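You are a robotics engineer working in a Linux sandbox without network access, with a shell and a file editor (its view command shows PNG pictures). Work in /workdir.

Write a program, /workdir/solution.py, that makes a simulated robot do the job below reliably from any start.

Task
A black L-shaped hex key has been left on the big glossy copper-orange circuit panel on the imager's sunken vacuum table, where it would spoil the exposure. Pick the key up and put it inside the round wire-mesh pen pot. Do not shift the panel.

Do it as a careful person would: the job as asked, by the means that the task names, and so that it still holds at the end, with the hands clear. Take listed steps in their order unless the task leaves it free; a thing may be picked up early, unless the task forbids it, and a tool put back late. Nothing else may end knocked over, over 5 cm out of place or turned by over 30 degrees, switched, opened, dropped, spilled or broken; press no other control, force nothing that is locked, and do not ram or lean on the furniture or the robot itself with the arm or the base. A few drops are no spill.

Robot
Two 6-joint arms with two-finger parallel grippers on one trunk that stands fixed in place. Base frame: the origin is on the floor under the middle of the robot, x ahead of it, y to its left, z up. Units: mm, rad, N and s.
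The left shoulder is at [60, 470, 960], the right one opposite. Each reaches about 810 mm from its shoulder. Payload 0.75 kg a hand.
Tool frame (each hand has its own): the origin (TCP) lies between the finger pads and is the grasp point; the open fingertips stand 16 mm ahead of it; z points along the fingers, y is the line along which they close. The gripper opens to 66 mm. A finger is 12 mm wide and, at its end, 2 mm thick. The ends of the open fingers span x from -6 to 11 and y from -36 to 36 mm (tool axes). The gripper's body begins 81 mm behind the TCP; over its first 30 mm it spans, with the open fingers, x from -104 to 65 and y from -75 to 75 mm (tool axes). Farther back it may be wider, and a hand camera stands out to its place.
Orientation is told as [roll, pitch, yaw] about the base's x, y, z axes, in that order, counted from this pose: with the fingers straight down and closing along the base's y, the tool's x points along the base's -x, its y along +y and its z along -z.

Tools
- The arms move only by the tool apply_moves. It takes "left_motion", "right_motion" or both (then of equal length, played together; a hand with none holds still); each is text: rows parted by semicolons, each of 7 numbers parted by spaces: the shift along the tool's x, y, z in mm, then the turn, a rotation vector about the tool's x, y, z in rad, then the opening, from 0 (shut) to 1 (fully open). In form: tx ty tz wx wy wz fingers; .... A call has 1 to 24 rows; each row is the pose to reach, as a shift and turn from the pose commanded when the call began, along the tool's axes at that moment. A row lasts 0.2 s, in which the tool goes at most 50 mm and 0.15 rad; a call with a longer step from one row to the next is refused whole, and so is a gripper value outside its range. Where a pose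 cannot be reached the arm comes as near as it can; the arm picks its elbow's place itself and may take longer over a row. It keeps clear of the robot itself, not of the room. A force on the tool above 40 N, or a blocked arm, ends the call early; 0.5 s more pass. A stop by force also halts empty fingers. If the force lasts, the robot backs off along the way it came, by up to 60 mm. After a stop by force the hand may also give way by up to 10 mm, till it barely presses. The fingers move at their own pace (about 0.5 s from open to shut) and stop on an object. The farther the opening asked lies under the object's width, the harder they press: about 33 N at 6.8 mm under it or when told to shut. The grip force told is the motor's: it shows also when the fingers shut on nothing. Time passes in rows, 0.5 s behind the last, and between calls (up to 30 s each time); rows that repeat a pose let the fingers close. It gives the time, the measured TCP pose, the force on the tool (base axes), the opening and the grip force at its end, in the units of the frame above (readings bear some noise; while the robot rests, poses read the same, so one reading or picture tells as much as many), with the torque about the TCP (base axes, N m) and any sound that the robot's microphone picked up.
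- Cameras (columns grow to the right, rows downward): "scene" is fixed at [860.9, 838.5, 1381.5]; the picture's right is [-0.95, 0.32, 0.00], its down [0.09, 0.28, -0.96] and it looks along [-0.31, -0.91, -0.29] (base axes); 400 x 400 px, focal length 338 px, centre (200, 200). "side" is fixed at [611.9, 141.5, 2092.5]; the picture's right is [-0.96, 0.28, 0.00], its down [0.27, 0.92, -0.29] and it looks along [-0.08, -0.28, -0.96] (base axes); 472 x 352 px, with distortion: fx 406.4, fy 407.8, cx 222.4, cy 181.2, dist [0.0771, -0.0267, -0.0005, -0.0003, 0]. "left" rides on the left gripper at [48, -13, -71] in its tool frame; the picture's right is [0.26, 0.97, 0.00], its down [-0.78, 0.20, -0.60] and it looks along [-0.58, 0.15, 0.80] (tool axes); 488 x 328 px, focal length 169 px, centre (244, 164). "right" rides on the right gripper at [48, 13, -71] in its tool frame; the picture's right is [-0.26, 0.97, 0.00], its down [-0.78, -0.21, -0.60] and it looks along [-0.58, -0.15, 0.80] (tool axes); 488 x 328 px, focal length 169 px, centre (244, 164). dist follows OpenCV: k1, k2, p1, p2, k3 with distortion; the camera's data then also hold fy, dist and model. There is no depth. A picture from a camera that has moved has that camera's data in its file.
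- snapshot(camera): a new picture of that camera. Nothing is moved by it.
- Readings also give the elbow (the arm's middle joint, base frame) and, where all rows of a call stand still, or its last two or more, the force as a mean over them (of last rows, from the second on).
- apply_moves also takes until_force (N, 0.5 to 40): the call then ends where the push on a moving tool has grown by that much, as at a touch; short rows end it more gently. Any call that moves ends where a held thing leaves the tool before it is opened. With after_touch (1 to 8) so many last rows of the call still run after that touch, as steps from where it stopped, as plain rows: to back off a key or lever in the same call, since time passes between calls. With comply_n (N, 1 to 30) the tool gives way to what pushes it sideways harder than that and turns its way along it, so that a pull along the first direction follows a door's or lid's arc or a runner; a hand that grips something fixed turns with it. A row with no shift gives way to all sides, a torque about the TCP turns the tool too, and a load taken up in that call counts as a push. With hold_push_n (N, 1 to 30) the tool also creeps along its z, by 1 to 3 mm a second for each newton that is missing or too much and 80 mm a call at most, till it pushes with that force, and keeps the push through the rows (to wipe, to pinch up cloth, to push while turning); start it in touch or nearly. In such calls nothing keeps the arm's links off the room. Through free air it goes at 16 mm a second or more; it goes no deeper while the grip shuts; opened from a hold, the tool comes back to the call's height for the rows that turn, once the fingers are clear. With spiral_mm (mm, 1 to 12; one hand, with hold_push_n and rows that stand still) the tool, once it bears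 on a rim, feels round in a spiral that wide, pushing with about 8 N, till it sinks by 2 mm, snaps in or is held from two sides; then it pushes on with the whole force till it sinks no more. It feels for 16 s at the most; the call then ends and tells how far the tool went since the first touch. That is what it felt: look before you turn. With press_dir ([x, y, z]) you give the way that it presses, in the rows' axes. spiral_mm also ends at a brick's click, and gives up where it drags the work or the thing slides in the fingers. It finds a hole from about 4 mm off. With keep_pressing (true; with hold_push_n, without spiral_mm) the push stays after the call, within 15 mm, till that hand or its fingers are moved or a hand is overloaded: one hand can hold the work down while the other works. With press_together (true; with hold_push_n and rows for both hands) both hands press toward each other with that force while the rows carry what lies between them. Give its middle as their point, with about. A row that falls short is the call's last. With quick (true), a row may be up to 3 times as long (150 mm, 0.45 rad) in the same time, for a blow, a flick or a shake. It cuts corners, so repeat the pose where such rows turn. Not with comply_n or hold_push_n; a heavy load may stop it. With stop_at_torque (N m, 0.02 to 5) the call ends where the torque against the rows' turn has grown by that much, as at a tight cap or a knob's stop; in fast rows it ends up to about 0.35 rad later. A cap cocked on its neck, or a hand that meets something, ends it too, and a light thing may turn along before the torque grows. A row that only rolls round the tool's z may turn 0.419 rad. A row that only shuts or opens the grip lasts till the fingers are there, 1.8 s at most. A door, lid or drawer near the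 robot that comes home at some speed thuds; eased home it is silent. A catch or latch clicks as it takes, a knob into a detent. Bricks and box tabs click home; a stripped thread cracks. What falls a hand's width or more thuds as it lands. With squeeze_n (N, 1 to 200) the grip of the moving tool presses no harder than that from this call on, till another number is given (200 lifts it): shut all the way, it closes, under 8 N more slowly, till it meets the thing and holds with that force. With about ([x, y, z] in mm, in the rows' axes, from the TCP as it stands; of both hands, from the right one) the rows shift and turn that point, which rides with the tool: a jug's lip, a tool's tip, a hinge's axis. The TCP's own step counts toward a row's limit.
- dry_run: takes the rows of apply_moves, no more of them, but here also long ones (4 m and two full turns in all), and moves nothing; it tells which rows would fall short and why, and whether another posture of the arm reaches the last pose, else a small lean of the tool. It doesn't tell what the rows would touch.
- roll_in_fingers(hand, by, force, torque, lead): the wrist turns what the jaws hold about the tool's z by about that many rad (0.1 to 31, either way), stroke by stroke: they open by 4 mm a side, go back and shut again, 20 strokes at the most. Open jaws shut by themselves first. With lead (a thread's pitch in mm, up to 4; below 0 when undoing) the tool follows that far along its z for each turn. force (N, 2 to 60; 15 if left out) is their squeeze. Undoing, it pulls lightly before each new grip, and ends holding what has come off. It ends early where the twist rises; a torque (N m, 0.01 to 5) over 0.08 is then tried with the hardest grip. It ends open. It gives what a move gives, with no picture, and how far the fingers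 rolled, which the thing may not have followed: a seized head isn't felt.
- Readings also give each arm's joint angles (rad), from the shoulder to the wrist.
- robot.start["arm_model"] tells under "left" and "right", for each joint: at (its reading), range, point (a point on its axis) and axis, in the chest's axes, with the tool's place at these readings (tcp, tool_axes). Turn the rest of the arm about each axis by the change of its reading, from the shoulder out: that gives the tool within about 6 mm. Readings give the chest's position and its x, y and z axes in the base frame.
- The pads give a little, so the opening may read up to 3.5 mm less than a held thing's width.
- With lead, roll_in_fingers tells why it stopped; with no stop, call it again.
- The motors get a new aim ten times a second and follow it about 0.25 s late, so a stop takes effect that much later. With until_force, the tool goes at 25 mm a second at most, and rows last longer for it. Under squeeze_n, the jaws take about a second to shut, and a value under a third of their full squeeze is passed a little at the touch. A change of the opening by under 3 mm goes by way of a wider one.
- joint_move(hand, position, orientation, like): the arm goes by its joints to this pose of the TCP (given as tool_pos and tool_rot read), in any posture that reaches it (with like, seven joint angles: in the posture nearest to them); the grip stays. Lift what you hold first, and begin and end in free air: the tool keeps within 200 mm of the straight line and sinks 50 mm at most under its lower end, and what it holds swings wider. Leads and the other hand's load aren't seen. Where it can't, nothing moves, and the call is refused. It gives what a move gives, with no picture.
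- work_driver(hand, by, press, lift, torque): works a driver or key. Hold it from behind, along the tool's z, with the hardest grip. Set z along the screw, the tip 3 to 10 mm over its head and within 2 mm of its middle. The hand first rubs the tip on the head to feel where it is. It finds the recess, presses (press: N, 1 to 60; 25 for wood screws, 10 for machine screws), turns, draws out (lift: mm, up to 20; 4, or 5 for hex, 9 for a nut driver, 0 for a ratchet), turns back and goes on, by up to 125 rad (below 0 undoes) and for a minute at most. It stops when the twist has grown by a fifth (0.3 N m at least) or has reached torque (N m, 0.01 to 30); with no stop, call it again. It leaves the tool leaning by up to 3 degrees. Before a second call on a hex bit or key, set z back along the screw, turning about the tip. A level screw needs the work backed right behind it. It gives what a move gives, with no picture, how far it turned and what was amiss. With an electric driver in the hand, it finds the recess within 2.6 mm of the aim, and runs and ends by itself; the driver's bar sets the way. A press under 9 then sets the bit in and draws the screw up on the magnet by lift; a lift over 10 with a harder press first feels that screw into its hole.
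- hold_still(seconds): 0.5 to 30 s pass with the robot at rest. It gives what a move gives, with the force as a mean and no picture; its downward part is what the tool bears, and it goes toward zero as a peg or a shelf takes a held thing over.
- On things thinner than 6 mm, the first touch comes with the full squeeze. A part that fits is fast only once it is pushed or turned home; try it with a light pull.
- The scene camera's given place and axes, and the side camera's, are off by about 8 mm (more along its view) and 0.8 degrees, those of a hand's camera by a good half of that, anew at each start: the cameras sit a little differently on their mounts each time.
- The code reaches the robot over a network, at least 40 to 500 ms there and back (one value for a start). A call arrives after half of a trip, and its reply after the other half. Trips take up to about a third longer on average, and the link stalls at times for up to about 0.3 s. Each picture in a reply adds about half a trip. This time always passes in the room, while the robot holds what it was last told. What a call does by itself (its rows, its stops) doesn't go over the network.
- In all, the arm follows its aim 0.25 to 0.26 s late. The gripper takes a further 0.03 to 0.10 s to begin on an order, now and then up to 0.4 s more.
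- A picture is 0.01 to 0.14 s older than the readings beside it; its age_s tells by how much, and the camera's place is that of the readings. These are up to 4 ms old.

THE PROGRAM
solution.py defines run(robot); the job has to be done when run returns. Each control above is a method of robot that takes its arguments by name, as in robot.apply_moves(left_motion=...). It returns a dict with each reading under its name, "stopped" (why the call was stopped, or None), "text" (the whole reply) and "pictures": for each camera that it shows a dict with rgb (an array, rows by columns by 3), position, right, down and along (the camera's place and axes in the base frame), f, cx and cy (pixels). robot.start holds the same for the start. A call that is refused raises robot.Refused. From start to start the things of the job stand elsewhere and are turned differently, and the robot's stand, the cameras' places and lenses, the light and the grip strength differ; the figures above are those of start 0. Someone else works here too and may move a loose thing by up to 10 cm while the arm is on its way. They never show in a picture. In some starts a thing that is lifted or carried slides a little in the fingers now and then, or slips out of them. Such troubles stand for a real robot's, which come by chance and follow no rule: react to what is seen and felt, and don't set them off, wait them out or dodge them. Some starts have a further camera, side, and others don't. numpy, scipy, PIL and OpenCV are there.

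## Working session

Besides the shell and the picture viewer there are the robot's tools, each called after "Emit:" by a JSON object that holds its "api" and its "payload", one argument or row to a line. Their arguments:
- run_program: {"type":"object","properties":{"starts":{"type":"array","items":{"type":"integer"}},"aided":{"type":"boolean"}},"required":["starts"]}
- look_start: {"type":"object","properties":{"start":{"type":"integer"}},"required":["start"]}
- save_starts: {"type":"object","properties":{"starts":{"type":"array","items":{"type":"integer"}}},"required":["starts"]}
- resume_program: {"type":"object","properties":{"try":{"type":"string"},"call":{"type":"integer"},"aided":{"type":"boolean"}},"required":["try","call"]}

Start 0 reads:
t: 0.0
left_tool_pos: [258.7, 132.3, 1184.7]
left_tool_rot: [0.009, 0.005, 0.0]
left_contact_force: [-0.6, -1.1, 1.3]
left_ft_torque: [0.04, -0.01, -0.02]
left_width: 66.0
left_finger_force: 0.1
left_joint angles: [1.038, 0.258, 0.0, 0.791, 0.0, 2.103, 1.037]
left_elbow: [128.0, 354.0, 1235.1]
right_tool_pos: [300.2, -470.3, 1158.3]
right_tool_rot: [0.0, 0.005, -0.002]
right_contact_force: [0.1, 0.4, -0.1]
right_ft_torque: [0.01, -0.02, 0.01]
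right_width: 66.0
right_finger_force: 0.0
right_joint angles: [-0.002, -0.337, 0.0, 1.585, 0.0, 1.901, 0.0]
right_elbow: [17.1, -470.1, 1263.1]
chest position: [-0.2, -0.0, 960.0]
chest axes: [[1.0, 0.0, 0.0], [0.0, 1.0, 0.0], [0.0, 0.0, 1.0]]
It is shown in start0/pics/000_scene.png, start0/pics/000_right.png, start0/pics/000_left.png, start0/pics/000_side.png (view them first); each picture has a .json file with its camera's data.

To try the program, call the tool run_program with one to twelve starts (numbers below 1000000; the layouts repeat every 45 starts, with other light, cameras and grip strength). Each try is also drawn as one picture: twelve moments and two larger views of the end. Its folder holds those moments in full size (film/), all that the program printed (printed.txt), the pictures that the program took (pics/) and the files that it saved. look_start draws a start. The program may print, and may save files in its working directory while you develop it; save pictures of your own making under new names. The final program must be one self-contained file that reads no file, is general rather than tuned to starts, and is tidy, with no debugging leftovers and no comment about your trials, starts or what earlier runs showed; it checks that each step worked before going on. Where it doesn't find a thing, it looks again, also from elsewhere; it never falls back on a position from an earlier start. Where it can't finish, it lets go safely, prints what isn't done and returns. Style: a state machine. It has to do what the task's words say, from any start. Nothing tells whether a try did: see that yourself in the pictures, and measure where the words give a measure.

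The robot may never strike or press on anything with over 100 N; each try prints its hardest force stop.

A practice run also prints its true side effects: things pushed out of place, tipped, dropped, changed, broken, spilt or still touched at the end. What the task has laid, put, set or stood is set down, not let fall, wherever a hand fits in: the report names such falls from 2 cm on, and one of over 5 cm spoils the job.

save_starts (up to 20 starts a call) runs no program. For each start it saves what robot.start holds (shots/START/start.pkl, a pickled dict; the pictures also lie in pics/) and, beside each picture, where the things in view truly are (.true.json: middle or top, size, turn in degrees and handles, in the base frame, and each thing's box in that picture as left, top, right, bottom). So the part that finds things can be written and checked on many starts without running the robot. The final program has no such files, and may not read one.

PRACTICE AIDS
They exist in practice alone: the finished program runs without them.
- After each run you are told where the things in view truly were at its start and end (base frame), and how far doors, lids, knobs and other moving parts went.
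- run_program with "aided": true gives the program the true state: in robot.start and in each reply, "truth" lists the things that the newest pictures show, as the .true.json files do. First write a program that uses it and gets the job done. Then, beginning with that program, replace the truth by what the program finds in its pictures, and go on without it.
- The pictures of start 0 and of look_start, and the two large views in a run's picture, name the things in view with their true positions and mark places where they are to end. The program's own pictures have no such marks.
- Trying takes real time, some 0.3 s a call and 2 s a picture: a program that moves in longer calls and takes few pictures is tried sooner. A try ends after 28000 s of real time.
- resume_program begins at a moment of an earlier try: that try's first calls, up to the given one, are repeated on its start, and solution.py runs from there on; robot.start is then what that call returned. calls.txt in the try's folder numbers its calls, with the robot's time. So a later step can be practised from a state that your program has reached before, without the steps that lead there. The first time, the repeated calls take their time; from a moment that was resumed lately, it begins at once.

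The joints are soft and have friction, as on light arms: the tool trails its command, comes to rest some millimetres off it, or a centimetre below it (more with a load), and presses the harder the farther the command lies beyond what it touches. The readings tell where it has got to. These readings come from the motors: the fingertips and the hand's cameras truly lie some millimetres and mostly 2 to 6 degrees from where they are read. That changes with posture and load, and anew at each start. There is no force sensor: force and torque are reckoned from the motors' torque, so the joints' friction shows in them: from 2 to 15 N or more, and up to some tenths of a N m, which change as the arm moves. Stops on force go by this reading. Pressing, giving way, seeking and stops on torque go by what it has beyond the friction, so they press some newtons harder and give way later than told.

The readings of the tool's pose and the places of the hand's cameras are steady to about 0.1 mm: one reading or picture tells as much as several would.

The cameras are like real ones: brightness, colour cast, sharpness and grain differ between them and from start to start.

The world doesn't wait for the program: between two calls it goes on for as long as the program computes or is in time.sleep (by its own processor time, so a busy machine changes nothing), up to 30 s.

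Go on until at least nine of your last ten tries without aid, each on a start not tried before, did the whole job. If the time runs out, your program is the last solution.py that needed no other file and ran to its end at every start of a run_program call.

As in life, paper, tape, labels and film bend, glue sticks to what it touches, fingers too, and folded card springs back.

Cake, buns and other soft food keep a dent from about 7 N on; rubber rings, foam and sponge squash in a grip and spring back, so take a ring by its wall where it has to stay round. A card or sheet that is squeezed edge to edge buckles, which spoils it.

```bash
cd /workdir; ls -laR . | head -50; cat start0/pics/*.json; python3 -c "import cv2, scipy, numpy; print(cv2.__version__, scipy.__version__, numpy.__version__)"; nproc; free -g
```

```text
.:
total 16
drwxr-xr-x  4 agent agent 4096 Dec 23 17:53 .
drwxr-xr-x 22 root  root  4096 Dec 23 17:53 ..
drwxr-xr-x  2 agent agent 4096 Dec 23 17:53 pics
drwxr-xr-x  3 agent agent 4096 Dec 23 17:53 start0

./pics:
total 8
drwxr-xr-x 2 agent agent 4096 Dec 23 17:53 .
drwxr-xr-x 4 agent agent 4096 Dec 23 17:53 ..

./start0:
total 12
drwxr-xr-x 3 agent agent 4096 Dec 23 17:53 .
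drwxr-xr-x 4 agent agent 4096 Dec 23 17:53 ..
drwxr-xr-x 2 agent agent 4096 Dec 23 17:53 pics

./start0/pics:
total 904
drwxr-xr-x 2 agent agent   4096 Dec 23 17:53 .
drwxr-xr-x 3 agent agent   4096 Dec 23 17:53 ..
-rw-r--r-- 1 agent agent    196 Jan  1  1970 000_left.json
-rw-r--r-- 1 agent agent 227308 Jan  1  1970 000_left.png
-rw-r--r-- 1 agent agent    198 Jan  1  1970 000_right.json
-rw-r--r-- 1 agent agent 237444 Jan  1  1970 000_right.png
-rw-r--r-- 1 agent agent    196 Jan  1  1970 000_scene.json
-rw-r--r-- 1 agent agent 214303 Jan  1  1970 000_scene.png
-rw-r--r-- 1 agent agent    276 Jan  1  1970 000_side.json
-rw-r--r-- 1 agent agent 214048 Jan  1  1970 000_side.png
{"position": [210.9, 119.2, 1255.7], "right": [-0.2554, 0.9668, 0.0106], "down": [0.7788, 0.1992, 0.5948], "along": [0.5729, 0.1602, -0.8038], "f": 169.2, "cx": 244.0, "cy": 164.0, "age_s": 0.034}{"position": [252.6, -457.7, 1227.7], "right": [0.2585, 0.966, -0.0005], "down": [0.7783, -0.2081, 0.5923], "along": [0.5722, -0.1535, -0.8057], "f": 169.2, "cx": 244.0, "cy": 164.0, "age_s": 0.041}{"position": [860.9, 838.5, 1381.5], "right": [-0.9472, 0.3206, 0.0], "down": [0.0945, 0.2793, -0.9555], "along": [-0.3063, -0.9051, -0.2948], "f": 338.5, "cx": 200.0, "cy": 200.0, "age_s": 0.026}{"position": [611.9, 141.5, 2092.5], "right": [-0.9597, 0.2811, 0.0], "down": [0.2692, 0.9192, -0.2873], "along": [-0.0808, -0.2757, -0.9578], "f": 406.4, "cx": 222.4, "cy": 181.2, "fy": 407.8, "dist": [0.0771, -0.0267, -0.0005, -0.0003, 0], "model": "radial", "age_s": 0.051}4.12.0 1.16.1 2.3.5
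2
               total        used        free      shared  buff/cache   available
Mem:               3           0           3           0           0           3
Swap:              0           0           0
```

View /workdir/start0/pics/000_scene.png

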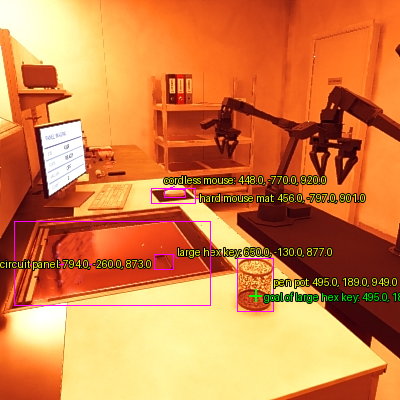

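View /workdir/start0/pics/000_side.png

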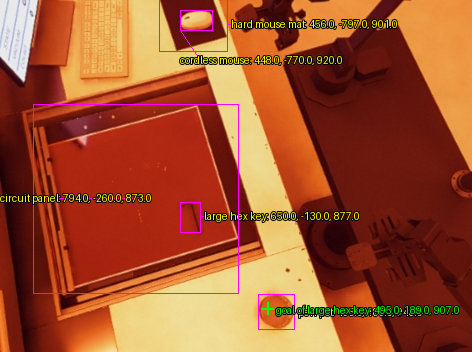

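View /workdir/start0/pics/000_left.png

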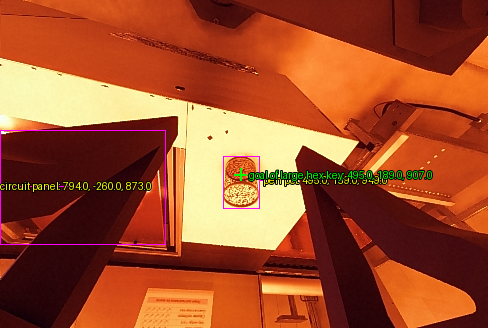

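View /workdir/start0/pics/000_right.png

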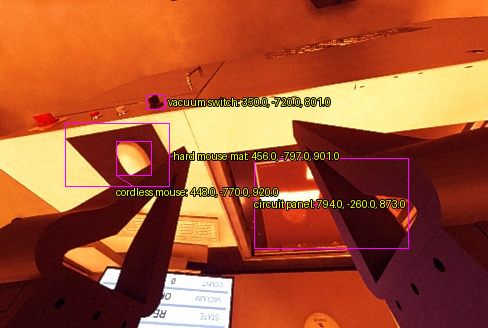

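Emit:
{"api": "save_starts", "payload": {
  "starts": [0,1,2,3,4,5,6,7,8,9,10,11,12,13,14,15,16,17,18,19]
}}

```text
shots/0: start.pkl, pics/000_scene.true.json, pics/000_right.true.json, pics/000_left.true.json, pics/000_side.true.json
shots/1: start.pkl, pics/000_scene.true.json, pics/000_right.true.json, pics/000_left.true.json, pics/000_side.true.json
shots/2: start.pkl, pics/000_scene.true.json, pics/000_right.true.json, pics/000_left.true.json, pics/000_side.true.json
shots/3: start.pkl, pics/000_scene.true.json, pics/000_right.true.json, pics/000_left.true.json, pics/000_side.true.json
shots/4: start.pkl, pics/000_scene.true.json, pics/000_right.true.json, pics/000_left.true.json, pics/000_side.true.json
shots/5: start.pkl, pics/000_scene.true.json, pics/000_right.true.json, pics/000_left.true.json, pics/000_side.true.json
shots/6: start.pkl, pics/000_scene.true.json, pics/000_right.true.json, pics/000_left.true.json, pics/000_side.true.json
shots/7: start.pkl, pics/000_scene.true.json, pics/000_right.true.json, pics/000_left.true.json, pics/000_side.true.json
shots/8: start.pkl, pics/000_scene.true.json, pics/000_right.true.json, pics/000_left.true.json, pics/000_side.true.json
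shots/9: start.pkl, pics/000_scene.true.json, pics/000_right.true.json, pics/000_left.true.json, pics/000_side.true.json
shots/10: start.pkl, pics/000_scene.true.json, pics/000_right.true.json, pics/000_left.true.json, pics/000_side.true.json
shots/11: start.pkl, pics/000_scene.true.json, pics/000_right.true.json, pics/000_left.true.json, pics/000_side.true.json
shots/12: start.pkl, pics/000_scene.true.json, pics/000_right.true.json, pics/000_left.true.json, pics/000_side.true.json
shots/13: start.pkl, pics/000_scene.true.json, pics/000_right.true.json, pics/000_left.true.json, pics/000_side.true.json
shots/14: start.pkl, pics/000_scene.true.json, pics/000_right.true.json, pics/000_left.true.json, pics/000_side.true.json
shots/15: start.pkl, pics/000_scene.true.json, pics/000_right.true.json, pics/000_left.true.json, pics/000_side.true.json
shots/16: start.pkl, pics/000_scene.true.json, pics/000_right.true.json, pics/000_left.true.json, pics/000_side.true.json
shots/17: start.pkl, pics/000_scene.true.json, pics/000_right.true.json, pics/000_left.true.json, pics/000_side.true.json
shots/18: start.pkl, pics/000_scene.true.json, pics/000_right.true.json, pics/000_left.true.json, pics/000_side.true.json
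shots/19: start.pkl, pics/000_scene.true.json, pics/000_right.true.json, pics/000_left.true.json, pics/000_side.true.json
```

Emit:
{"api": "save_starts", "payload": {
  "starts": [20,21,22,23,24,25,26,27,28,29]
}}

```text
shots/20: start.pkl, pics/000_scene.true.json, pics/000_right.true.json, pics/000_left.true.json, pics/000_side.true.json
shots/21: start.pkl, pics/000_scene.true.json, pics/000_right.true.json, pics/000_left.true.json, pics/000_side.true.json
shots/22: start.pkl, pics/000_scene.true.json, pics/000_right.true.json, pics/000_left.true.json, pics/000_side.true.json
shots/23: start.pkl, pics/000_scene.true.json, pics/000_right.true.json, pics/000_left.true.json, pics/000_side.true.json
shots/24: start.pkl, pics/000_scene.true.json, pics/000_right.true.json, pics/000_left.true.json, pics/000_side.true.json
shots/25: start.pkl, pics/000_scene.true.json, pics/000_right.true.json, pics/000_left.true.json, pics/000_side.true.json
shots/26: start.pkl, pics/000_scene.true.json, pics/000_right.true.json, pics/000_left.true.json, pics/000_side.true.json
shots/27: start.pkl, pics/000_scene.true.json, pics/000_right.true.json, pics/000_left.true.json, pics/000_side.true.json
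shots/28: start.pkl, pics/000_scene.true.json, pics/000_right.true.json, pics/000_left.true.json, pics/000_side.true.json
shots/29: start.pkl, pics/000_scene.true.json, pics/000_right.true.json, pics/000_left.true.json, pics/000_side.true.json
```

```bash
cd /workdir; ls shots/0 shots/0/pics; for f in shots/0/pics/*.true.json; do echo $f; cat $f; echo; done; python3 -c "
import pickle
d=pickle.load(open('shots/0/start.pkl','rb'))
for k,v in d.items():
    if k=='pictures':
        for c,p in v.items(): print(c,{a:(b if a!='rgb' else b.shape) for a,b in p.items()})
    else: print(k,repr(v))
"
```

```text
shots/0:
pics
start.pkl

shots/0/pics:
000_left.json
000_left.png
000_left.true.json
000_right.json
000_right.png
000_right.true.json
000_scene.json
000_scene.png
000_scene.true.json
000_side.json
000_side.png
000_side.true.json
shots/0/pics/000_left.true.json
{"time_s": 0.0, "things": [{"name": "large hex key", "centre": [650.0, -130.0, 877.0], "size": [96.0, 38.0, 6.0], "yaw": -90.0, "tilt": 0, "foot_top_z": [874.0, 880.0]}, {"name": "pen pot", "centre": [495.0, 189.0, 949.0], "size": [80.0, 80.0, 98.0], "yaw": -92.0, "tilt": 0, "foot_top_z": [900.0, 998.0], "box": [223, 156, 259, 208]}, {"name": "circuit panel", "centre": [794.0, -260.0, 873.0], "size": [457.0, 533.0, 2.0], "yaw": -90.0, "tilt": 0, "foot_top_z": [872.0, 874.0], "box": [0, 130, 165, 244]}, {"name": "cordless mouse", "centre": [448.0, -770.0, 920.0], "size": [60.0, 105.0, 35.0], "yaw": -96.0, "tilt": 0, "foot_top_z": [903.0, 938.0]}, {"name": "vacuum switch", "centre": [350.0, -720.0, 801.0], "handles": [[343.0, -720.0, 800.0]], "moves": "turns", "axis": [1.0, 0.0, 0.0], "pivot": [362.0, -720.0, 800.0], "now": 0.0, "shut_open": [0.0, 90.0]}, {"name": "hard mouse mat", "centre": [456.0, -797.0, 901.0],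 "size": [220.0, 178.0, 3.0], "yaw": -89.0, "tilt": 0, "foot_top_z": [900.0, 903.0]}]}
shots/0/pics/000_right.true.json
{"time_s": 0.0, "things": [{"name": "large hex key", "centre": [650.0, -130.0, 877.0], "size": [96.0, 38.0, 6.0], "yaw": -90.0, "tilt": 0, "foot_top_z": [874.0, 880.0]}, {"name": "pen pot", "centre": [495.0, 189.0, 949.0], "size": [80.0, 80.0, 98.0], "yaw": -92.0, "tilt": 0, "foot_top_z": [900.0, 998.0]}, {"name": "circuit panel", "centre": [794.0, -260.0, 873.0], "size": [457.0, 533.0, 2.0], "yaw": -90.0, "tilt": 0, "foot_top_z": [872.0, 874.0], "box": [254, 158, 408, 248]}, {"name": "cordless mouse", "centre": [448.0, -770.0, 920.0], "size": [60.0, 105.0, 35.0], "yaw": -96.0, "tilt": 0, "foot_top_z": [903.0, 938.0], "box": [116, 141, 151, 175]}, {"name": "vacuum switch", "centre": [350.0, -720.0, 801.0], "handles": [[343.0, -720.0, 800.0]], "moves": "turns", "axis": [1.0, 0.0, 0.0], "pivot": [362.0, -720.0, 800.0], "now": 0.0, "shut_open": [0.0, 90.0], "box": [147, 94, 164, 109]}, {"name": "hard mouse mat", "centre": [456.0, -797.0, 901.0], "size": [220.0, 178.0, 3.0], "yaw": -89.0, "tilt": 0, "foot_top_z": [900.0, 903.0], "box": [65, 123, 169, 186]}]}
shots/0/pics/000_scene.true.json
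{"time_s": 0.0, "things": [{"name": "large hex key", "centre": [650.0, -130.0, 877.0], "size": [96.0, 38.0, 6.0], "yaw": -90.0, "tilt": 0, "foot_top_z": [874.0, 880.0], "box": [154, 254, 173, 269]}, {"name": "pen pot", "centre": [495.0, 189.0, 949.0], "size": [80.0, 80.0, 98.0], "yaw": -92.0, "tilt": 0, "foot_top_z": [900.0, 998.0], "box": [237, 258, 273, 311]}, {"name": "circuit panel", "centre": [794.0, -260.0, 873.0], "size": [457.0, 533.0, 2.0], "yaw": -90.0, "tilt": 0, "foot_top_z": [872.0, 874.0], "box": [14, 221, 210, 305]}, {"name": "cordless mouse", "centre": [448.0, -770.0, 920.0], "size": [60.0, 105.0, 35.0], "yaw": -96.0, "tilt": 0, "foot_top_z": [903.0, 938.0], "box": [164, 189, 185, 197]}, {"name": "vacuum switch", "centre": [350.0, -720.0, 801.0], "handles": [[343.0, -720.0, 800.0]], "moves": "turns", "axis": [1.0, 0.0, 0.0], "pivot": [362.0, -720.0, 800.0], "now": 0.0, "shut_open": [0.0, 90.0]}, {"name": "hard mouse mat", "centre": [456.0, -797.0, 901.0], "size": [220.0, 178.0, 3.0], "yaw": -89.0, "tilt": 0, "foot_top_z": [900.0, 903.0], "box": [151, 188, 195, 203]}]}
shots/0/pics/000_side.true.json
{"time_s": 0.0, "things": [{"name": "large hex key", "centre": [650.0, -130.0, 877.0], "size": [96.0, 38.0, 6.0], "yaw": -90.0, "tilt": 0, "foot_top_z": [874.0, 880.0], "box": [180, 202, 200, 232]}, {"name": "pen pot", "centre": [495.0, 189.0, 949.0], "size": [80.0, 80.0, 98.0], "yaw": -92.0, "tilt": 0, "foot_top_z": [900.0, 998.0], "box": [258, 294, 294, 329]}, {"name": "circuit panel", "centre": [794.0, -260.0, 873.0], "size": [457.0, 533.0, 2.0], "yaw": -90.0, "tilt": 0, "foot_top_z": [872.0, 874.0], "box": [33, 104, 238, 293]}, {"name": "cordless mouse", "centre": [448.0, -770.0, 920.0], "size": [60.0, 105.0, 35.0], "yaw": -96.0, "tilt": 0, "foot_top_z": [903.0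, 938.0], "box": [180, 10, 212, 30]}, {"name": "vacuum switch", "centre": [350.0, -720.0, 801.0], "handles": [[343.0, -720.0, 800.0]], "moves": "turns", "axis": [1.0, 0.0, 0.0], "pivot": [362.0, -720.0, 800.0], "now": 0.0, "shut_open": [0.0, 90.0]}, {"name": "hard mouse mat", "centre": [456.0, -797.0, 901.0], "size": [220.0, 178.0, 3.0], "yaw": -89.0, "tilt": 0, "foot_top_z": [900.0, 903.0], "box": [159, -5, 227, 51]}]}
stopped None
text 't: 0.0\nleft_tool_pos: [258.7, 132.3, 1184.7]\nleft_tool_rot: [0.009, 0.005, 0.0]\nleft_contact_force: [-0.6, -1.1, 1.3]\nleft_ft_torque: [0.04, -0.01, -0.02]\nleft_width: 66.0\nleft_finger_force: 0.1\nleft_joint angles: [1.038, 0.258, 0.0, 0.791, 0.0, 2.103, 1.037]\nleft_elbow: [128.0, 354.0, 1235.1]\nright_tool_pos: [300.2, -470.3, 1158.3]\nright_tool_rot: [0.0, 0.005, -0.002]\nright_contact_force: [0.1, 0.4, -0.1]\nright_ft_torque: [0.01, -0.02, 0.01]\nright_width: 66.0\nright_finger_force: 0.0\nright_joint angles: [-0.002, -0.337, 0.0, 1.585, 0.0, 1.901, 0.0]\nright_elbow: [17.1, -470.1, 1263.1]\nchest position: [-0.2, -0.0, 960.0]\nchest axes: [[1.0, 0.0, 0.0], [0.0, 1.0, 0.0], [0.0, 0.0, 1.0]]'
t 0.0
left_tool_pos [258.7, 132.3, 1184.7]
left_tool_rot [0.009, 0.005, 0.0]
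left_contact_force [-0.6, -1.1, 1.3]
left_ft_torque [0.04, -0.01, -0.02]
left_width 66.0
left_finger_force 0.1
left_joint angles [1.038, 0.258, 0.0, 0.791, 0.0, 2.103, 1.037]
left_elbow [128.0, 354.0, 1235.1]
right_tool_pos [300.2, -470.3, 1158.3]
right_tool_rot [0.0, 0.005, -0.002]
right_contact_force [0.1, 0.4, -0.1]
right_ft_torque [0.01, -0.02, 0.01]
right_width 66.0
right_finger_force 0.0
right_joint angles [-0.002, -0.337, 0.0, 1.585, 0.0, 1.901, 0.0]
right_elbow [17.1, -470.1, 1263.1]
chest position [-0.2, -0.0, 960.0]
chest axes [[1.0, 0.0, 0.0], [0.0, 1.0, 0.0], [0.0, 0.0, 1.0]]
scene {'position': array([ 860.9,  838.5, 1381.5]), 'right': array([-0.9472,  0.3206,  0.    ]), 'down': array([ 0.0945,  0.2793, -0.9555]), 'along': array([-0.3063, -0.9051, -0.2948]), 'f': 338.5, 'cx': 200.0, 'cy': 200.0, 'age_s': 0.026, 'rgb': (400, 400, 3)}
right {'position': array([ 252.6, -457.7, 1227.7]), 'right': array([ 2.585e-01,  9.660e-01, -5.000e-04]), 'down': array([ 0.7783, -0.2081,  0.5923]), 'along': array([ 0.5722, -0.1535, -0.8057]), 'f': 169.2, 'cx': 244.0, 'cy': 164.0, 'age_s': 0.041, 'rgb': (328, 488, 3)}
left {'position': array([ 210.9,  119.2, 1255.7]), 'right': array([-0.2554,  0.9668,  0.0106]), 'down': array([0.7788, 0.1992, 0.5948]), 'along': array([ 0.5729,  0.1602, -0.8038]), 'f': 169.2, 'cx': 244.0, 'cy': 164.0, 'age_s': 0.034, 'rgb': (328, 488, 3)}
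side {'position': array([ 611.9,  141.5, 2092.5]), 'right': array([-0.9597,  0.2811,  0.    ]), 'down': array([ 0.2692,  0.9192, -0.2873]), 'along': array([-0.0808, -0.2757, -0.9578]), 'f': 406.4, 'cx': 222.4, 'cy': 181.2, 'fy': 407.8, 'dist': array([ 0.0771, -0.0267, -0.0005, -0.0003,  0.    ]), 'model': 'radial', 'age_s': 0.051, 'rgb': (352, 472, 3)}
arm_model {'left': {'at': [1.03882, 0.25779, 0.00017, 0.79133, 0.00052, 2.10365, 1.0376], 'range': [[-3.05433, 3.05433], [-1.81514, 1.22173], [0.0, 0.0], [0.03491, 3.10669], [-3.05433, 3.05433], [-1.8326, 2.19911], [-3.05433, 3.05433]], 'point': [[60.0, 470.0, -48.0], [60.0, 470.0, 0.0], [60.0, 470.0, 0.0], [128.0, 354.5, 274.9], [215.9, 205.1, 374.6], [259.9, 130.3, 424.4], [259.3, 131.3, 319.7]], 'axis': [[0.0, 0.0, -1.0], [0.8618, 0.5073, 0.0], [0.0, 0.0, 0.0], [0.8618, 0.5073, 0.0], [-0.4398, 0.7471, -0.4984], [0.8619, 0.5071, -0.0004], [0.006, -0.0093, 0.9999]], 'slides': [False, False, False, False, False, False, False], 'tcp': [258.8, 132.2, 224.7], 'tool_axes': [[-1.0, 0.0007, 0.0052], [0.0007, 1.0, 0.0093], [-0.0052, 0.0093, -0.9999]]}, 'right': {'at': [-0.00087, -0.33667, 0.0, 1.58406, 0.00017, 1.90084, 0.00087], 'range': [[-3.05433, 3.05433], [-1.81514, 1.22173], [0.0, 0.0], [0.03491, 3.10669], [-3.05433, 3.05433], [-1.8326, 2.19911], [-3.05433, 3.05433]], 'point': [[60.0, -470.0, -48.1], [60.0, -470.0, 0.0], [60.0, -470.0, 0.0], [17.1, -470.0, 302.8], [206.7, -470.1, 366.4], [301.5, -470.2, 398.2], [300.8, -470.2, 293.4]], 'axis': [[0.0, 0.0, 1.0], [0.0009, 1.0, 0.0], [0.0, 0.0, 0.0], [0.0009, 1.0, 0.0], [0.9481, -0.0009, 0.3179], [0.0009, 1.0, 0.0002], [-0.0065, 0.0002, -1.0]], 'slides': [False, False, False, False, False, False, False], 'tcp': [300.3, -470.2, 198.4], 'tool_axes': [[-1.0, 0.0025, 0.0057], [0.0025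, 1.0, 0.0002], [-0.0057, 0.0002, -1.0]]}}
```

```bash
cd /workdir; cat > summ.py <<'E'
import pickle, json, glob, sys, numpy as np
for s in sorted(int(x.split('/')[1]) for x in glob.glob('shots/*')):
    d=pickle.load(open(f'shots/{s}/start.pkl','rb'))
    t=json.load(open(f'shots/{s}/pics/000_scene.true.json'))
    T={x['name']:x for x in t['things']}
    k=T.get('large hex key');p=T.get('pen pot');c=T.get('circuit panel')
    f=lambda x: (x['centre'],x['size'],x['yaw']) if x else None
    print(s,'K',f(k),'P',f(p),'C',f(c), [n for n in T if n not in('large hex key','pen pot','circuit panel','cordless mouse','vacuum switch','hard mouse mat')])
    print('     ',list(d['pictures']),d['left_tool_pos'],d['right_tool_pos'],d['chest position'],d['pictures']['scene']['position'],d['pictures']['scene']['f'], d['pictures']['scene']['rgb'].shape, d['pictures']['left']['f'], d['pictures']['left']['rgb'].shape)
E
python3 summ.py
```

```text
0 K ([650.0, -130.0, 877.0], [96.0, 38.0, 6.0], -90.0) P ([495.0, 189.0, 949.0], [80.0, 80.0, 98.0], -92.0) C ([794.0, -260.0, 873.0], [457.0, 533.0, 2.0], -90.0) []
      ['scene', 'right', 'left', 'side'] [258.7, 132.3, 1184.7] [300.2, -470.3, 1158.3] [-0.2, -0.0, 960.0] [ 860.9  838.5 1381.5] 338.5 (400, 400, 3) 169.2 (328, 488, 3)
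1 K ([582.0, -130.0, 877.0], [96.0, 38.0, 6.0], -90.0) P ([440.0, 212.0, 949.0], [80.0, 80.0, 98.0], -36.0) C ([726.0, -260.0, 873.0], [457.0, 533.0, 2.0], -90.0) []
      ['scene', 'right', 'left', 'side'] [259.5, 129.1, 1184.9] [300.3, -470.1, 1158.4] [-0.1, 0.0, 959.8] [1265.6 -795.5 1486.7] 549.5 (400, 400, 3) 169.2 (328, 488, 3)
2 K ([645.0, -130.0, 877.0], [96.0, 38.0, 6.0], -90.0) P ([444.0, 126.0, 949.0], [80.0, 80.0, 98.0], 155.0) C ([789.0, -260.0, 873.0], [457.0, 533.0, 2.0], -90.0) []
      ['scene', 'right', 'left', 'side'] [266.7, 114.8, 1184.2] [257.7, -133.2, 1185.1] [-0.2, -0.0, 960.0] [ 659.8  797.2 1491.2] 408.0 (400, 400, 3) 169.2 (328, 488, 3)
3 K ([662.0, -130.0, 877.0], [96.0, 38.0, 6.0], -90.0) P ([494.0, 104.0, 949.0], [80.0, 80.0, 98.0], 87.0) C ([806.0, -260.0, 873.0], [457.0, 533.0, 2.0], -90.0) ['imager start button']
      ['scene', 'right', 'left', 'side'] [269.6, 108.3, 1184.5] [251.6, -660.2, 1175.5] [0.0, -0.1, 959.8] [  825.2 -1188.9  1520.6] 436.2 (400, 400, 3) 169.2 (328, 488, 3)
4 K ([597.0, -162.0, 878.0], [96.0, 38.0, 6.0], -90.0) P ([572.0, 190.0, 949.0], [80.0, 80.0, 98.0], -161.0) C ([741.0, -292.0, 874.0], [457.0, 533.0, 2.0], -90.0) []
      ['scene', 'right', 'left', 'side'] [269.5, 107.4, 1183.8] [300.4, -470.7, 1158.2] [0.2, 0.0, 960.1] [1029.1  784.3 1262. ] 350.9 (400, 400, 3) 169.2 (328, 488, 3)
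5 K ([551.0, -130.0, 878.0], [96.0, 38.0, 6.0], -90.0) P ([508.0, 82.0, 950.0], [80.0, 80.0, 98.0], -97.0) C ([695.0, -260.0, 874.0], [457.0, 533.0, 2.0], -90.0) []
      ['scene', 'right', 'left', 'side'] [300.7, 470.4, 1157.4] [269.1, -108.3, 1183.6] [0.1, -0.1, 960.1] [1250.9  813.  1354. ] 432.8 (400, 400, 3) 169.2 (328, 488, 3)
6 K ([547.0, -199.0, 878.0], [96.0, 38.0, 6.0], -90.0) P ([472.0, 134.0, 949.0], [80.0, 80.0, 98.0], 71.0) C ([691.0, -329.0, 874.0], [457.0, 533.0, 2.0], -90.0) []
      ['scene', 'right', 'left', 'side'] [265.6, 116.8, 1184.6] [265.5, -117.6, 1184.5] [0.1, -0.0, 960.1] [ 845.9  745.4 1390.1] 341.7 (400, 400, 3) 169.2 (328, 488, 3)
7 K ([647.0, -118.0, 878.0], [96.0, 38.0, 6.0], -90.0) P ([631.0, 131.0, 950.0], [80.0, 80.0, 98.0], 138.0) C ([791.0, -248.0, 874.0], [457.0, 533.0, 2.0], -90.0) ['panel cleaner switch']
      ['scene', 'right', 'left', 'side'] [301.3, 470.3, 1181.9] [261.8, -125.0, 1184.9] [0.1, -0.1, 960.0] [1406.2 -718.  1472.6] 549.5 (400, 400, 3) 169.2 (328, 488, 3)
8 K ([610.0, -80.0, 877.0], [96.0, 38.0, 6.0], -90.0) P ([548.0, 138.0, 949.0], [80.0, 80.0, 98.0], -92.0) C ([754.0, -210.0, 873.0], [457.0, 533.0, 2.0], -90.0) []
      ['scene', 'right', 'left', 'side'] [256.1, 136.6, 1185.2] [262.4, -123.4, 1184.4] [0.1, -0.0, 960.1] [  732.8 -1025.4  1488.4] 549.5 (400, 400, 3) 169.2 (328, 488, 3)
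9 K ([597.0, -179.0, 878.0], [96.0, 38.0, 6.0], -90.0) P ([520.0, 214.0, 949.0], [80.0, 80.0, 98.0], 30.0) C ([741.0, -309.0, 874.0], [457.0, 533.0, 2.0], -90.0) []
      ['scene', 'right', 'left', 'side'] [256.0, 135.6, 1184.6] [300.8, -470.0, 1158.0] [0.1, 0.0, 960.2] [ 855.   789.6 1511.4] 350.4 (400, 400, 3) 169.2 (328, 488, 3)
10 K ([647.0, -180.0, 878.0], [96.0, 38.0, 6.0], -90.0) P ([629.0, 181.0, 949.0], [80.0, 80.0, 98.0], -68.0) C ([791.0, -310.0, 874.0], [457.0, 533.0, 2.0], -90.0) []
      ['scene', 'right', 'left', 'side'] [263.9, 120.8, 1184.2] [263.0, -123.2, 1184.3] [-0.1, -0.0, 960.1] [ 540.1  833.3 1406.2] 449.4 (400, 400, 3) 169.2 (328, 488, 3)
11 K ([497.0, -214.0, 878.0], [96.0, 38.0, 6.0], -90.0) P ([340.0, 215.0, 949.0], [80.0, 80.0, 98.0], -96.0) C ([641.0, -344.0, 874.0], [457.0, 533.0, 2.0], -90.0) []
      ['scene', 'right', 'left', 'side'] [300.2, 470.3, 1158.2] [261.3, -126.9, 1184.7] [-0.1, -0.1, 960.1] [ 859.6  928.8 1550.9] 367.8 (400, 400, 3) 169.2 (328, 488, 3)
12 K ([597.0, -125.0, 878.0], [96.0, 38.0, 6.0], -90.0) P ([475.0, 125.0, 950.0], [80.0, 80.0, 98.0], 51.0) C ([741.0, -255.0, 874.0], [457.0, 533.0, 2.0], -90.0) []
      ['scene', 'right', 'left', 'side'] [263.6, 122.5, 1184.6] [265.6, -117.6, 1184.8] [0.2, -0.0, 960.1] [1091.5  696.7 1342.8] 353.8 (400, 400, 3) 169.2 (328, 488, 3)
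13 K ([603.0, -130.0, 878.0], [96.0, 38.0, 6.0], -91.0) P ([575.0, 139.0, 949.0], [80.0, 80.0, 98.0], 61.0) C ([745.0, -260.0, 874.0], [457.0, 533.0, 2.0], -90.0) []
      ['scene', 'right', 'left', 'side'] [260.5, 128.8, 1184.1] [262.1, -125.5, 1185.0] [-0.0, -0.0, 960.0] [ 854.3  806.9 1275.5] 370.3 (400, 400, 3) 169.2 (328, 488, 3)
14 K ([597.0, -196.0, 878.0], [96.0, 38.0, 6.0], -90.0) P ([447.0, 128.0, 949.0], [80.0, 80.0, 98.0], 45.0) C ([741.0, -326.0, 874.0], [457.0, 533.0, 2.0], -90.0) ['panel cleaner switch']
      ['scene', 'right', 'left', 'side'] [300.4, 470.1, 1158.1] [257.2, -134.6, 1185.3] [-0.1, -0.0, 960.2] [  527.3 -1155.   1283.7] 335.8 (400, 400, 3) 169.2 (328, 488, 3)
15 K ([603.0, -130.0, 878.0], [96.0, 38.0, 6.0], -91.0) P ([552.0, 178.0, 949.0], [80.0, 80.0, 98.0], -103.0) C ([745.0, -260.0, 874.0], [457.0, 533.0, 2.0], -90.0) []
      ['scene', 'right', 'left', 'side'] [255.8, 137.9, 1184.9] [300.4, -470.0, 1158.6] [-0.1, 0.1, 959.9] [  762.6 -1423.4  1497.1] 486.8 (400, 400, 3) 169.2 (328, 488, 3)
16 K ([680.0, -130.0, 877.0], [96.0, 38.0, 6.0], -90.0) P ([575.0, 175.0, 949.0], [80.0, 80.0, 98.0], -48.0) C ([824.0, -260.0, 873.0], [457.0, 533.0, 2.0], -90.0) []
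      ['scene', 'right', 'left', 'side'] [267.3, 113.8, 1184.9] [300.6, -470.0, 1157.6] [0.1, -0.0, 959.9] [  614.1 -1140.2  1298.3] 487.6 (400, 400, 3) 169.2 (328, 488, 3)
17 K ([647.0, -147.0, 878.0], [96.0, 38.0, 6.0], -90.0) P ([478.0, 312.0, 949.0], [80.0, 80.0, 98.0], -166.0) C ([791.0, -277.0, 874.0], [457.0, 533.0, 2.0], -90.0) []
      ['scene', 'right', 'left', 'side'] [294.0, 197.7, 1185.4] [300.8, -470.6, 1158.1] [0.2, -0.0, 959.9] [  895.4 -1095.8  1340.1] 325.2 (400, 400, 3) 169.2 (328, 488, 3)
18 K ([597.0, -193.0, 878.0], [96.0, 38.0, 6.0], -90.0) P ([415.0, 89.0, 949.0], [80.0, 80.0, 98.0], -122.0) C ([741.0, -323.0, 874.0], [457.0, 533.0, 2.0], -90.0) ['imager start button', 'panel cleaner switch']
      ['scene', 'right', 'left', 'side'] [300.6, 470.4, 1158.2] [234.9, -675.1, 1177.0] [-0.1, -0.1, 960.1] [ 994.   869.1 1469.5] 302.3 (400, 400, 3) 169.2 (328, 488, 3)
19 K ([675.0, -130.0, 877.0], [96.0, 38.0, 6.0], -90.0) P ([412.0, 160.0, 949.0], [80.0, 80.0, 98.0], -37.0) C ([819.0, -260.0, 873.0], [457.0, 533.0, 2.0], -90.0) []
      ['scene', 'right', 'left', 'side'] [253.4, 141.3, 1184.7] [301.1, -469.9, 1158.1] [-0.1, -0.1, 959.9] [1231.2  690.  1380.8] 451.9 (400, 400, 3) 169.2 (328, 488, 3)
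20 K ([601.0, -80.0, 878.0], [96.0, 38.0, 6.0], -90.0) P ([602.0, 217.0, 949.0], [80.0, 80.0, 98.0], -65.0) C ([745.0, -210.0, 874.0], [457.0, 533.0, 2.0], -90.0) []
      ['scene', 'right', 'left', 'side'] [251.7, 144.3, 1185.2] [300.4, -470.1, 1158.8] [-0.1, -0.1, 959.9] [ 856.2  848.3 1327.8] 380.2 (400, 400, 3) 169.2 (328, 488, 3)
21 K ([645.0, -80.0, 877.0], [96.0, 38.0, 6.0], -90.0) P ([450.0, 327.0, 949.0], [80.0, 80.0, 98.0], 55.0) C ([789.0, -210.0, 873.0], [457.0, 533.0, 2.0], -90.0) []
      ['scene', 'right', 'left', 'side'] [280.2, 217.4, 1185.5] [300.5, -470.4, 1158.4] [0.0, -0.1, 960.1] [ 997.4  910.  1397.5] 320.6 (400, 400, 3) 169.2 (328, 488, 3)
22 K ([547.0, -153.0, 878.0], [96.0, 38.0, 6.0], -90.0) P ([348.0, 147.0, 949.0], [80.0, 80.0, 98.0], 25.0) C ([691.0, -283.0, 874.0], [457.0, 533.0, 2.0], -90.0) []
      ['scene', 'right', 'left', 'side'] [300.2, 470.0, 1158.0] [300.3, -470.2, 1157.9] [-0.1, -0.0, 959.9] [ 958.4 1297.5 1617.7] 504.8 (400, 400, 3) 169.2 (328, 488, 3)
23 K ([685.0, -130.0, 877.0], [96.0, 38.0, 6.0], -90.0) P ([506.0, 82.0, 950.0], [80.0, 80.0, 98.0], 144.0) C ([829.0, -260.0, 873.0], [457.0, 533.0, 2.0], -90.0) ['imager start button']
      ['scene', 'right', 'left', 'side'] [267.9, 111.8, 1183.9] [248.2, -663.6, 1179.5] [0.0, 0.2, 960.1] [ 889.6  675.6 1463.2] 444.3 (400, 400, 3) 169.2 (328, 488, 3)
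24 K ([619.0, -130.0, 877.0], [96.0, 38.0, 6.0], -90.0) P ([380.0, 71.0, 949.0], [80.0, 80.0, 98.0], -169.0) C ([763.0, -260.0, 873.0], [457.0, 533.0, 2.0], -90.0) []
      ['scene', 'right', 'left', 'side'] [300.7, 470.3, 1157.7] [301.0, -187.1, 1185.6] [0.1, -0.0, 959.9] [1131.8  940.1 1377.2] 427.3 (400, 400, 3) 169.2 (328, 488, 3)
25 K ([602.0, -130.0, 878.0], [96.0, 38.0, 6.0], -90.0) P ([444.0, 184.0, 949.0], [80.0, 80.0, 98.0], -112.0) C ([746.0, -260.0, 874.0], [457.0, 533.0, 2.0], -90.0) []
      ['scene', 'right', 'left', 'side'] [268.1, 112.2, 1185.1] [300.2, -470.6, 1158.8] [0.2, -0.2, 960.1] [ 768.7  820.6 1474.6] 416.7 (400, 400, 3) 169.2 (328, 488, 3)
26 K ([497.0, 5.0, 878.0], [96.0, 38.0, 6.0], -90.0) P ([479.0, 403.0, 949.0], [80.0, 80.0, 98.0], 111.0) C ([641.0, -125.0, 874.0], [457.0, 533.0, 2.0], -90.0) []
      ['scene', 'right', 'left', 'side'] [288.5, 303.9, 1212.8] [300.5, -470.8, 1158.6] [-0.0, -0.1, 960.0] [ 741.  -907.  1448.4] 346.8 (400, 400, 3) 169.2 (328, 488, 3)
27 K ([597.0, -115.0, 878.0], [96.0, 38.0, 6.0], -90.0) P ([526.0, 295.0, 949.0], [80.0, 80.0, 98.0], -91.0) C ([741.0, -245.0, 874.0], [457.0, 533.0, 2.0], -90.0) []
      ['scene', 'right', 'left', 'side'] [288.2, 206.7, 1185.2] [300.1, -470.5, 1158.0] [-0.0, -0.0, 959.9] [1140.6  781.9 1398.9] 329.9 (400, 400, 3) 169.2 (328, 488, 3)
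28 K ([547.0, -124.0, 878.0], [96.0, 38.0, 6.0], -90.0) P ([387.0, 264.0, 949.0], [80.0, 80.0, 98.0], -89.0) C ([691.0, -254.0, 874.0], [457.0, 533.0, 2.0], -90.0) []
      ['scene', 'right', 'left', 'side'] [252.9, 142.1, 1185.0] [300.6, -470.1, 1158.3] [-0.0, -0.0, 960.1] [1064.5 -939.3 1424.9] 360.0 (400, 400, 3) 169.2 (328, 488, 3)
29 K ([622.0, -80.0, 877.0], [96.0, 38.0, 6.0], -90.0) P ([441.0, 152.0, 949.0], [80.0, 80.0, 98.0], -57.0) C ([766.0, -210.0, 873.0], [457.0, 533.0, 2.0], -90.0) []
      ['scene', 'right', 'left', 'side'] [259.6, 129.5, 1185.0] [300.7, -469.7, 1158.1] [0.0, 0.2, 959.9] [ 648.5  835.  1380.9] 460.3 (400, 400, 3) 169.2 (328, 488, 3)
```

```bash
cd /workdir; mkdir -p v; cat > mont.py <<'E'
import pickle, json, glob, sys, numpy as np, cv2
def mont(cam, starts, cols, out, scale=1):
    ims=[]
    for s in starts:
        d=pickle.load(open(f'shots/{s}/start.pkl','rb'))
        im=d['pictures'][cam]['rgb'][:,:,::-1].copy()
        im=cv2.resize(im,None,fx=scale,fy=scale,interpolation=cv2.INTER_CUBIC)
        cv2.putText(im,str(s),(5,20),0,0.7,(0,255,0),2)
        ims.append(im)
    H=max(i.shape[0] for i in ims);W=max(i.shape[1] for i in ims)
    rows=(len(ims)+cols-1)//cols
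    M=np.zeros((rows*H,cols*W,3),np.uint8)
    for i,im in enumerate(ims):
        M[i//cols*H:i//cols*H+im.shape[0],i%cols*W:i%cols*W+im.shape[1]]=im
    cv2.imwrite(out,M)
mont('scene',range(0,15),5,'v/scene_a.png')
mont('scene',range(15,30),5,'v/scene_b.png')
mont('side',range(0,12),4,'v/side_a.png')
mont('side',range(12,24),4,'v/side_b.png')
mont('left',range(0,12),4,'v/left_a.png')
mont('right',range(0,12),4,'v/right_a.png')
E
python3 mont.py
```

```text
(no output)
```

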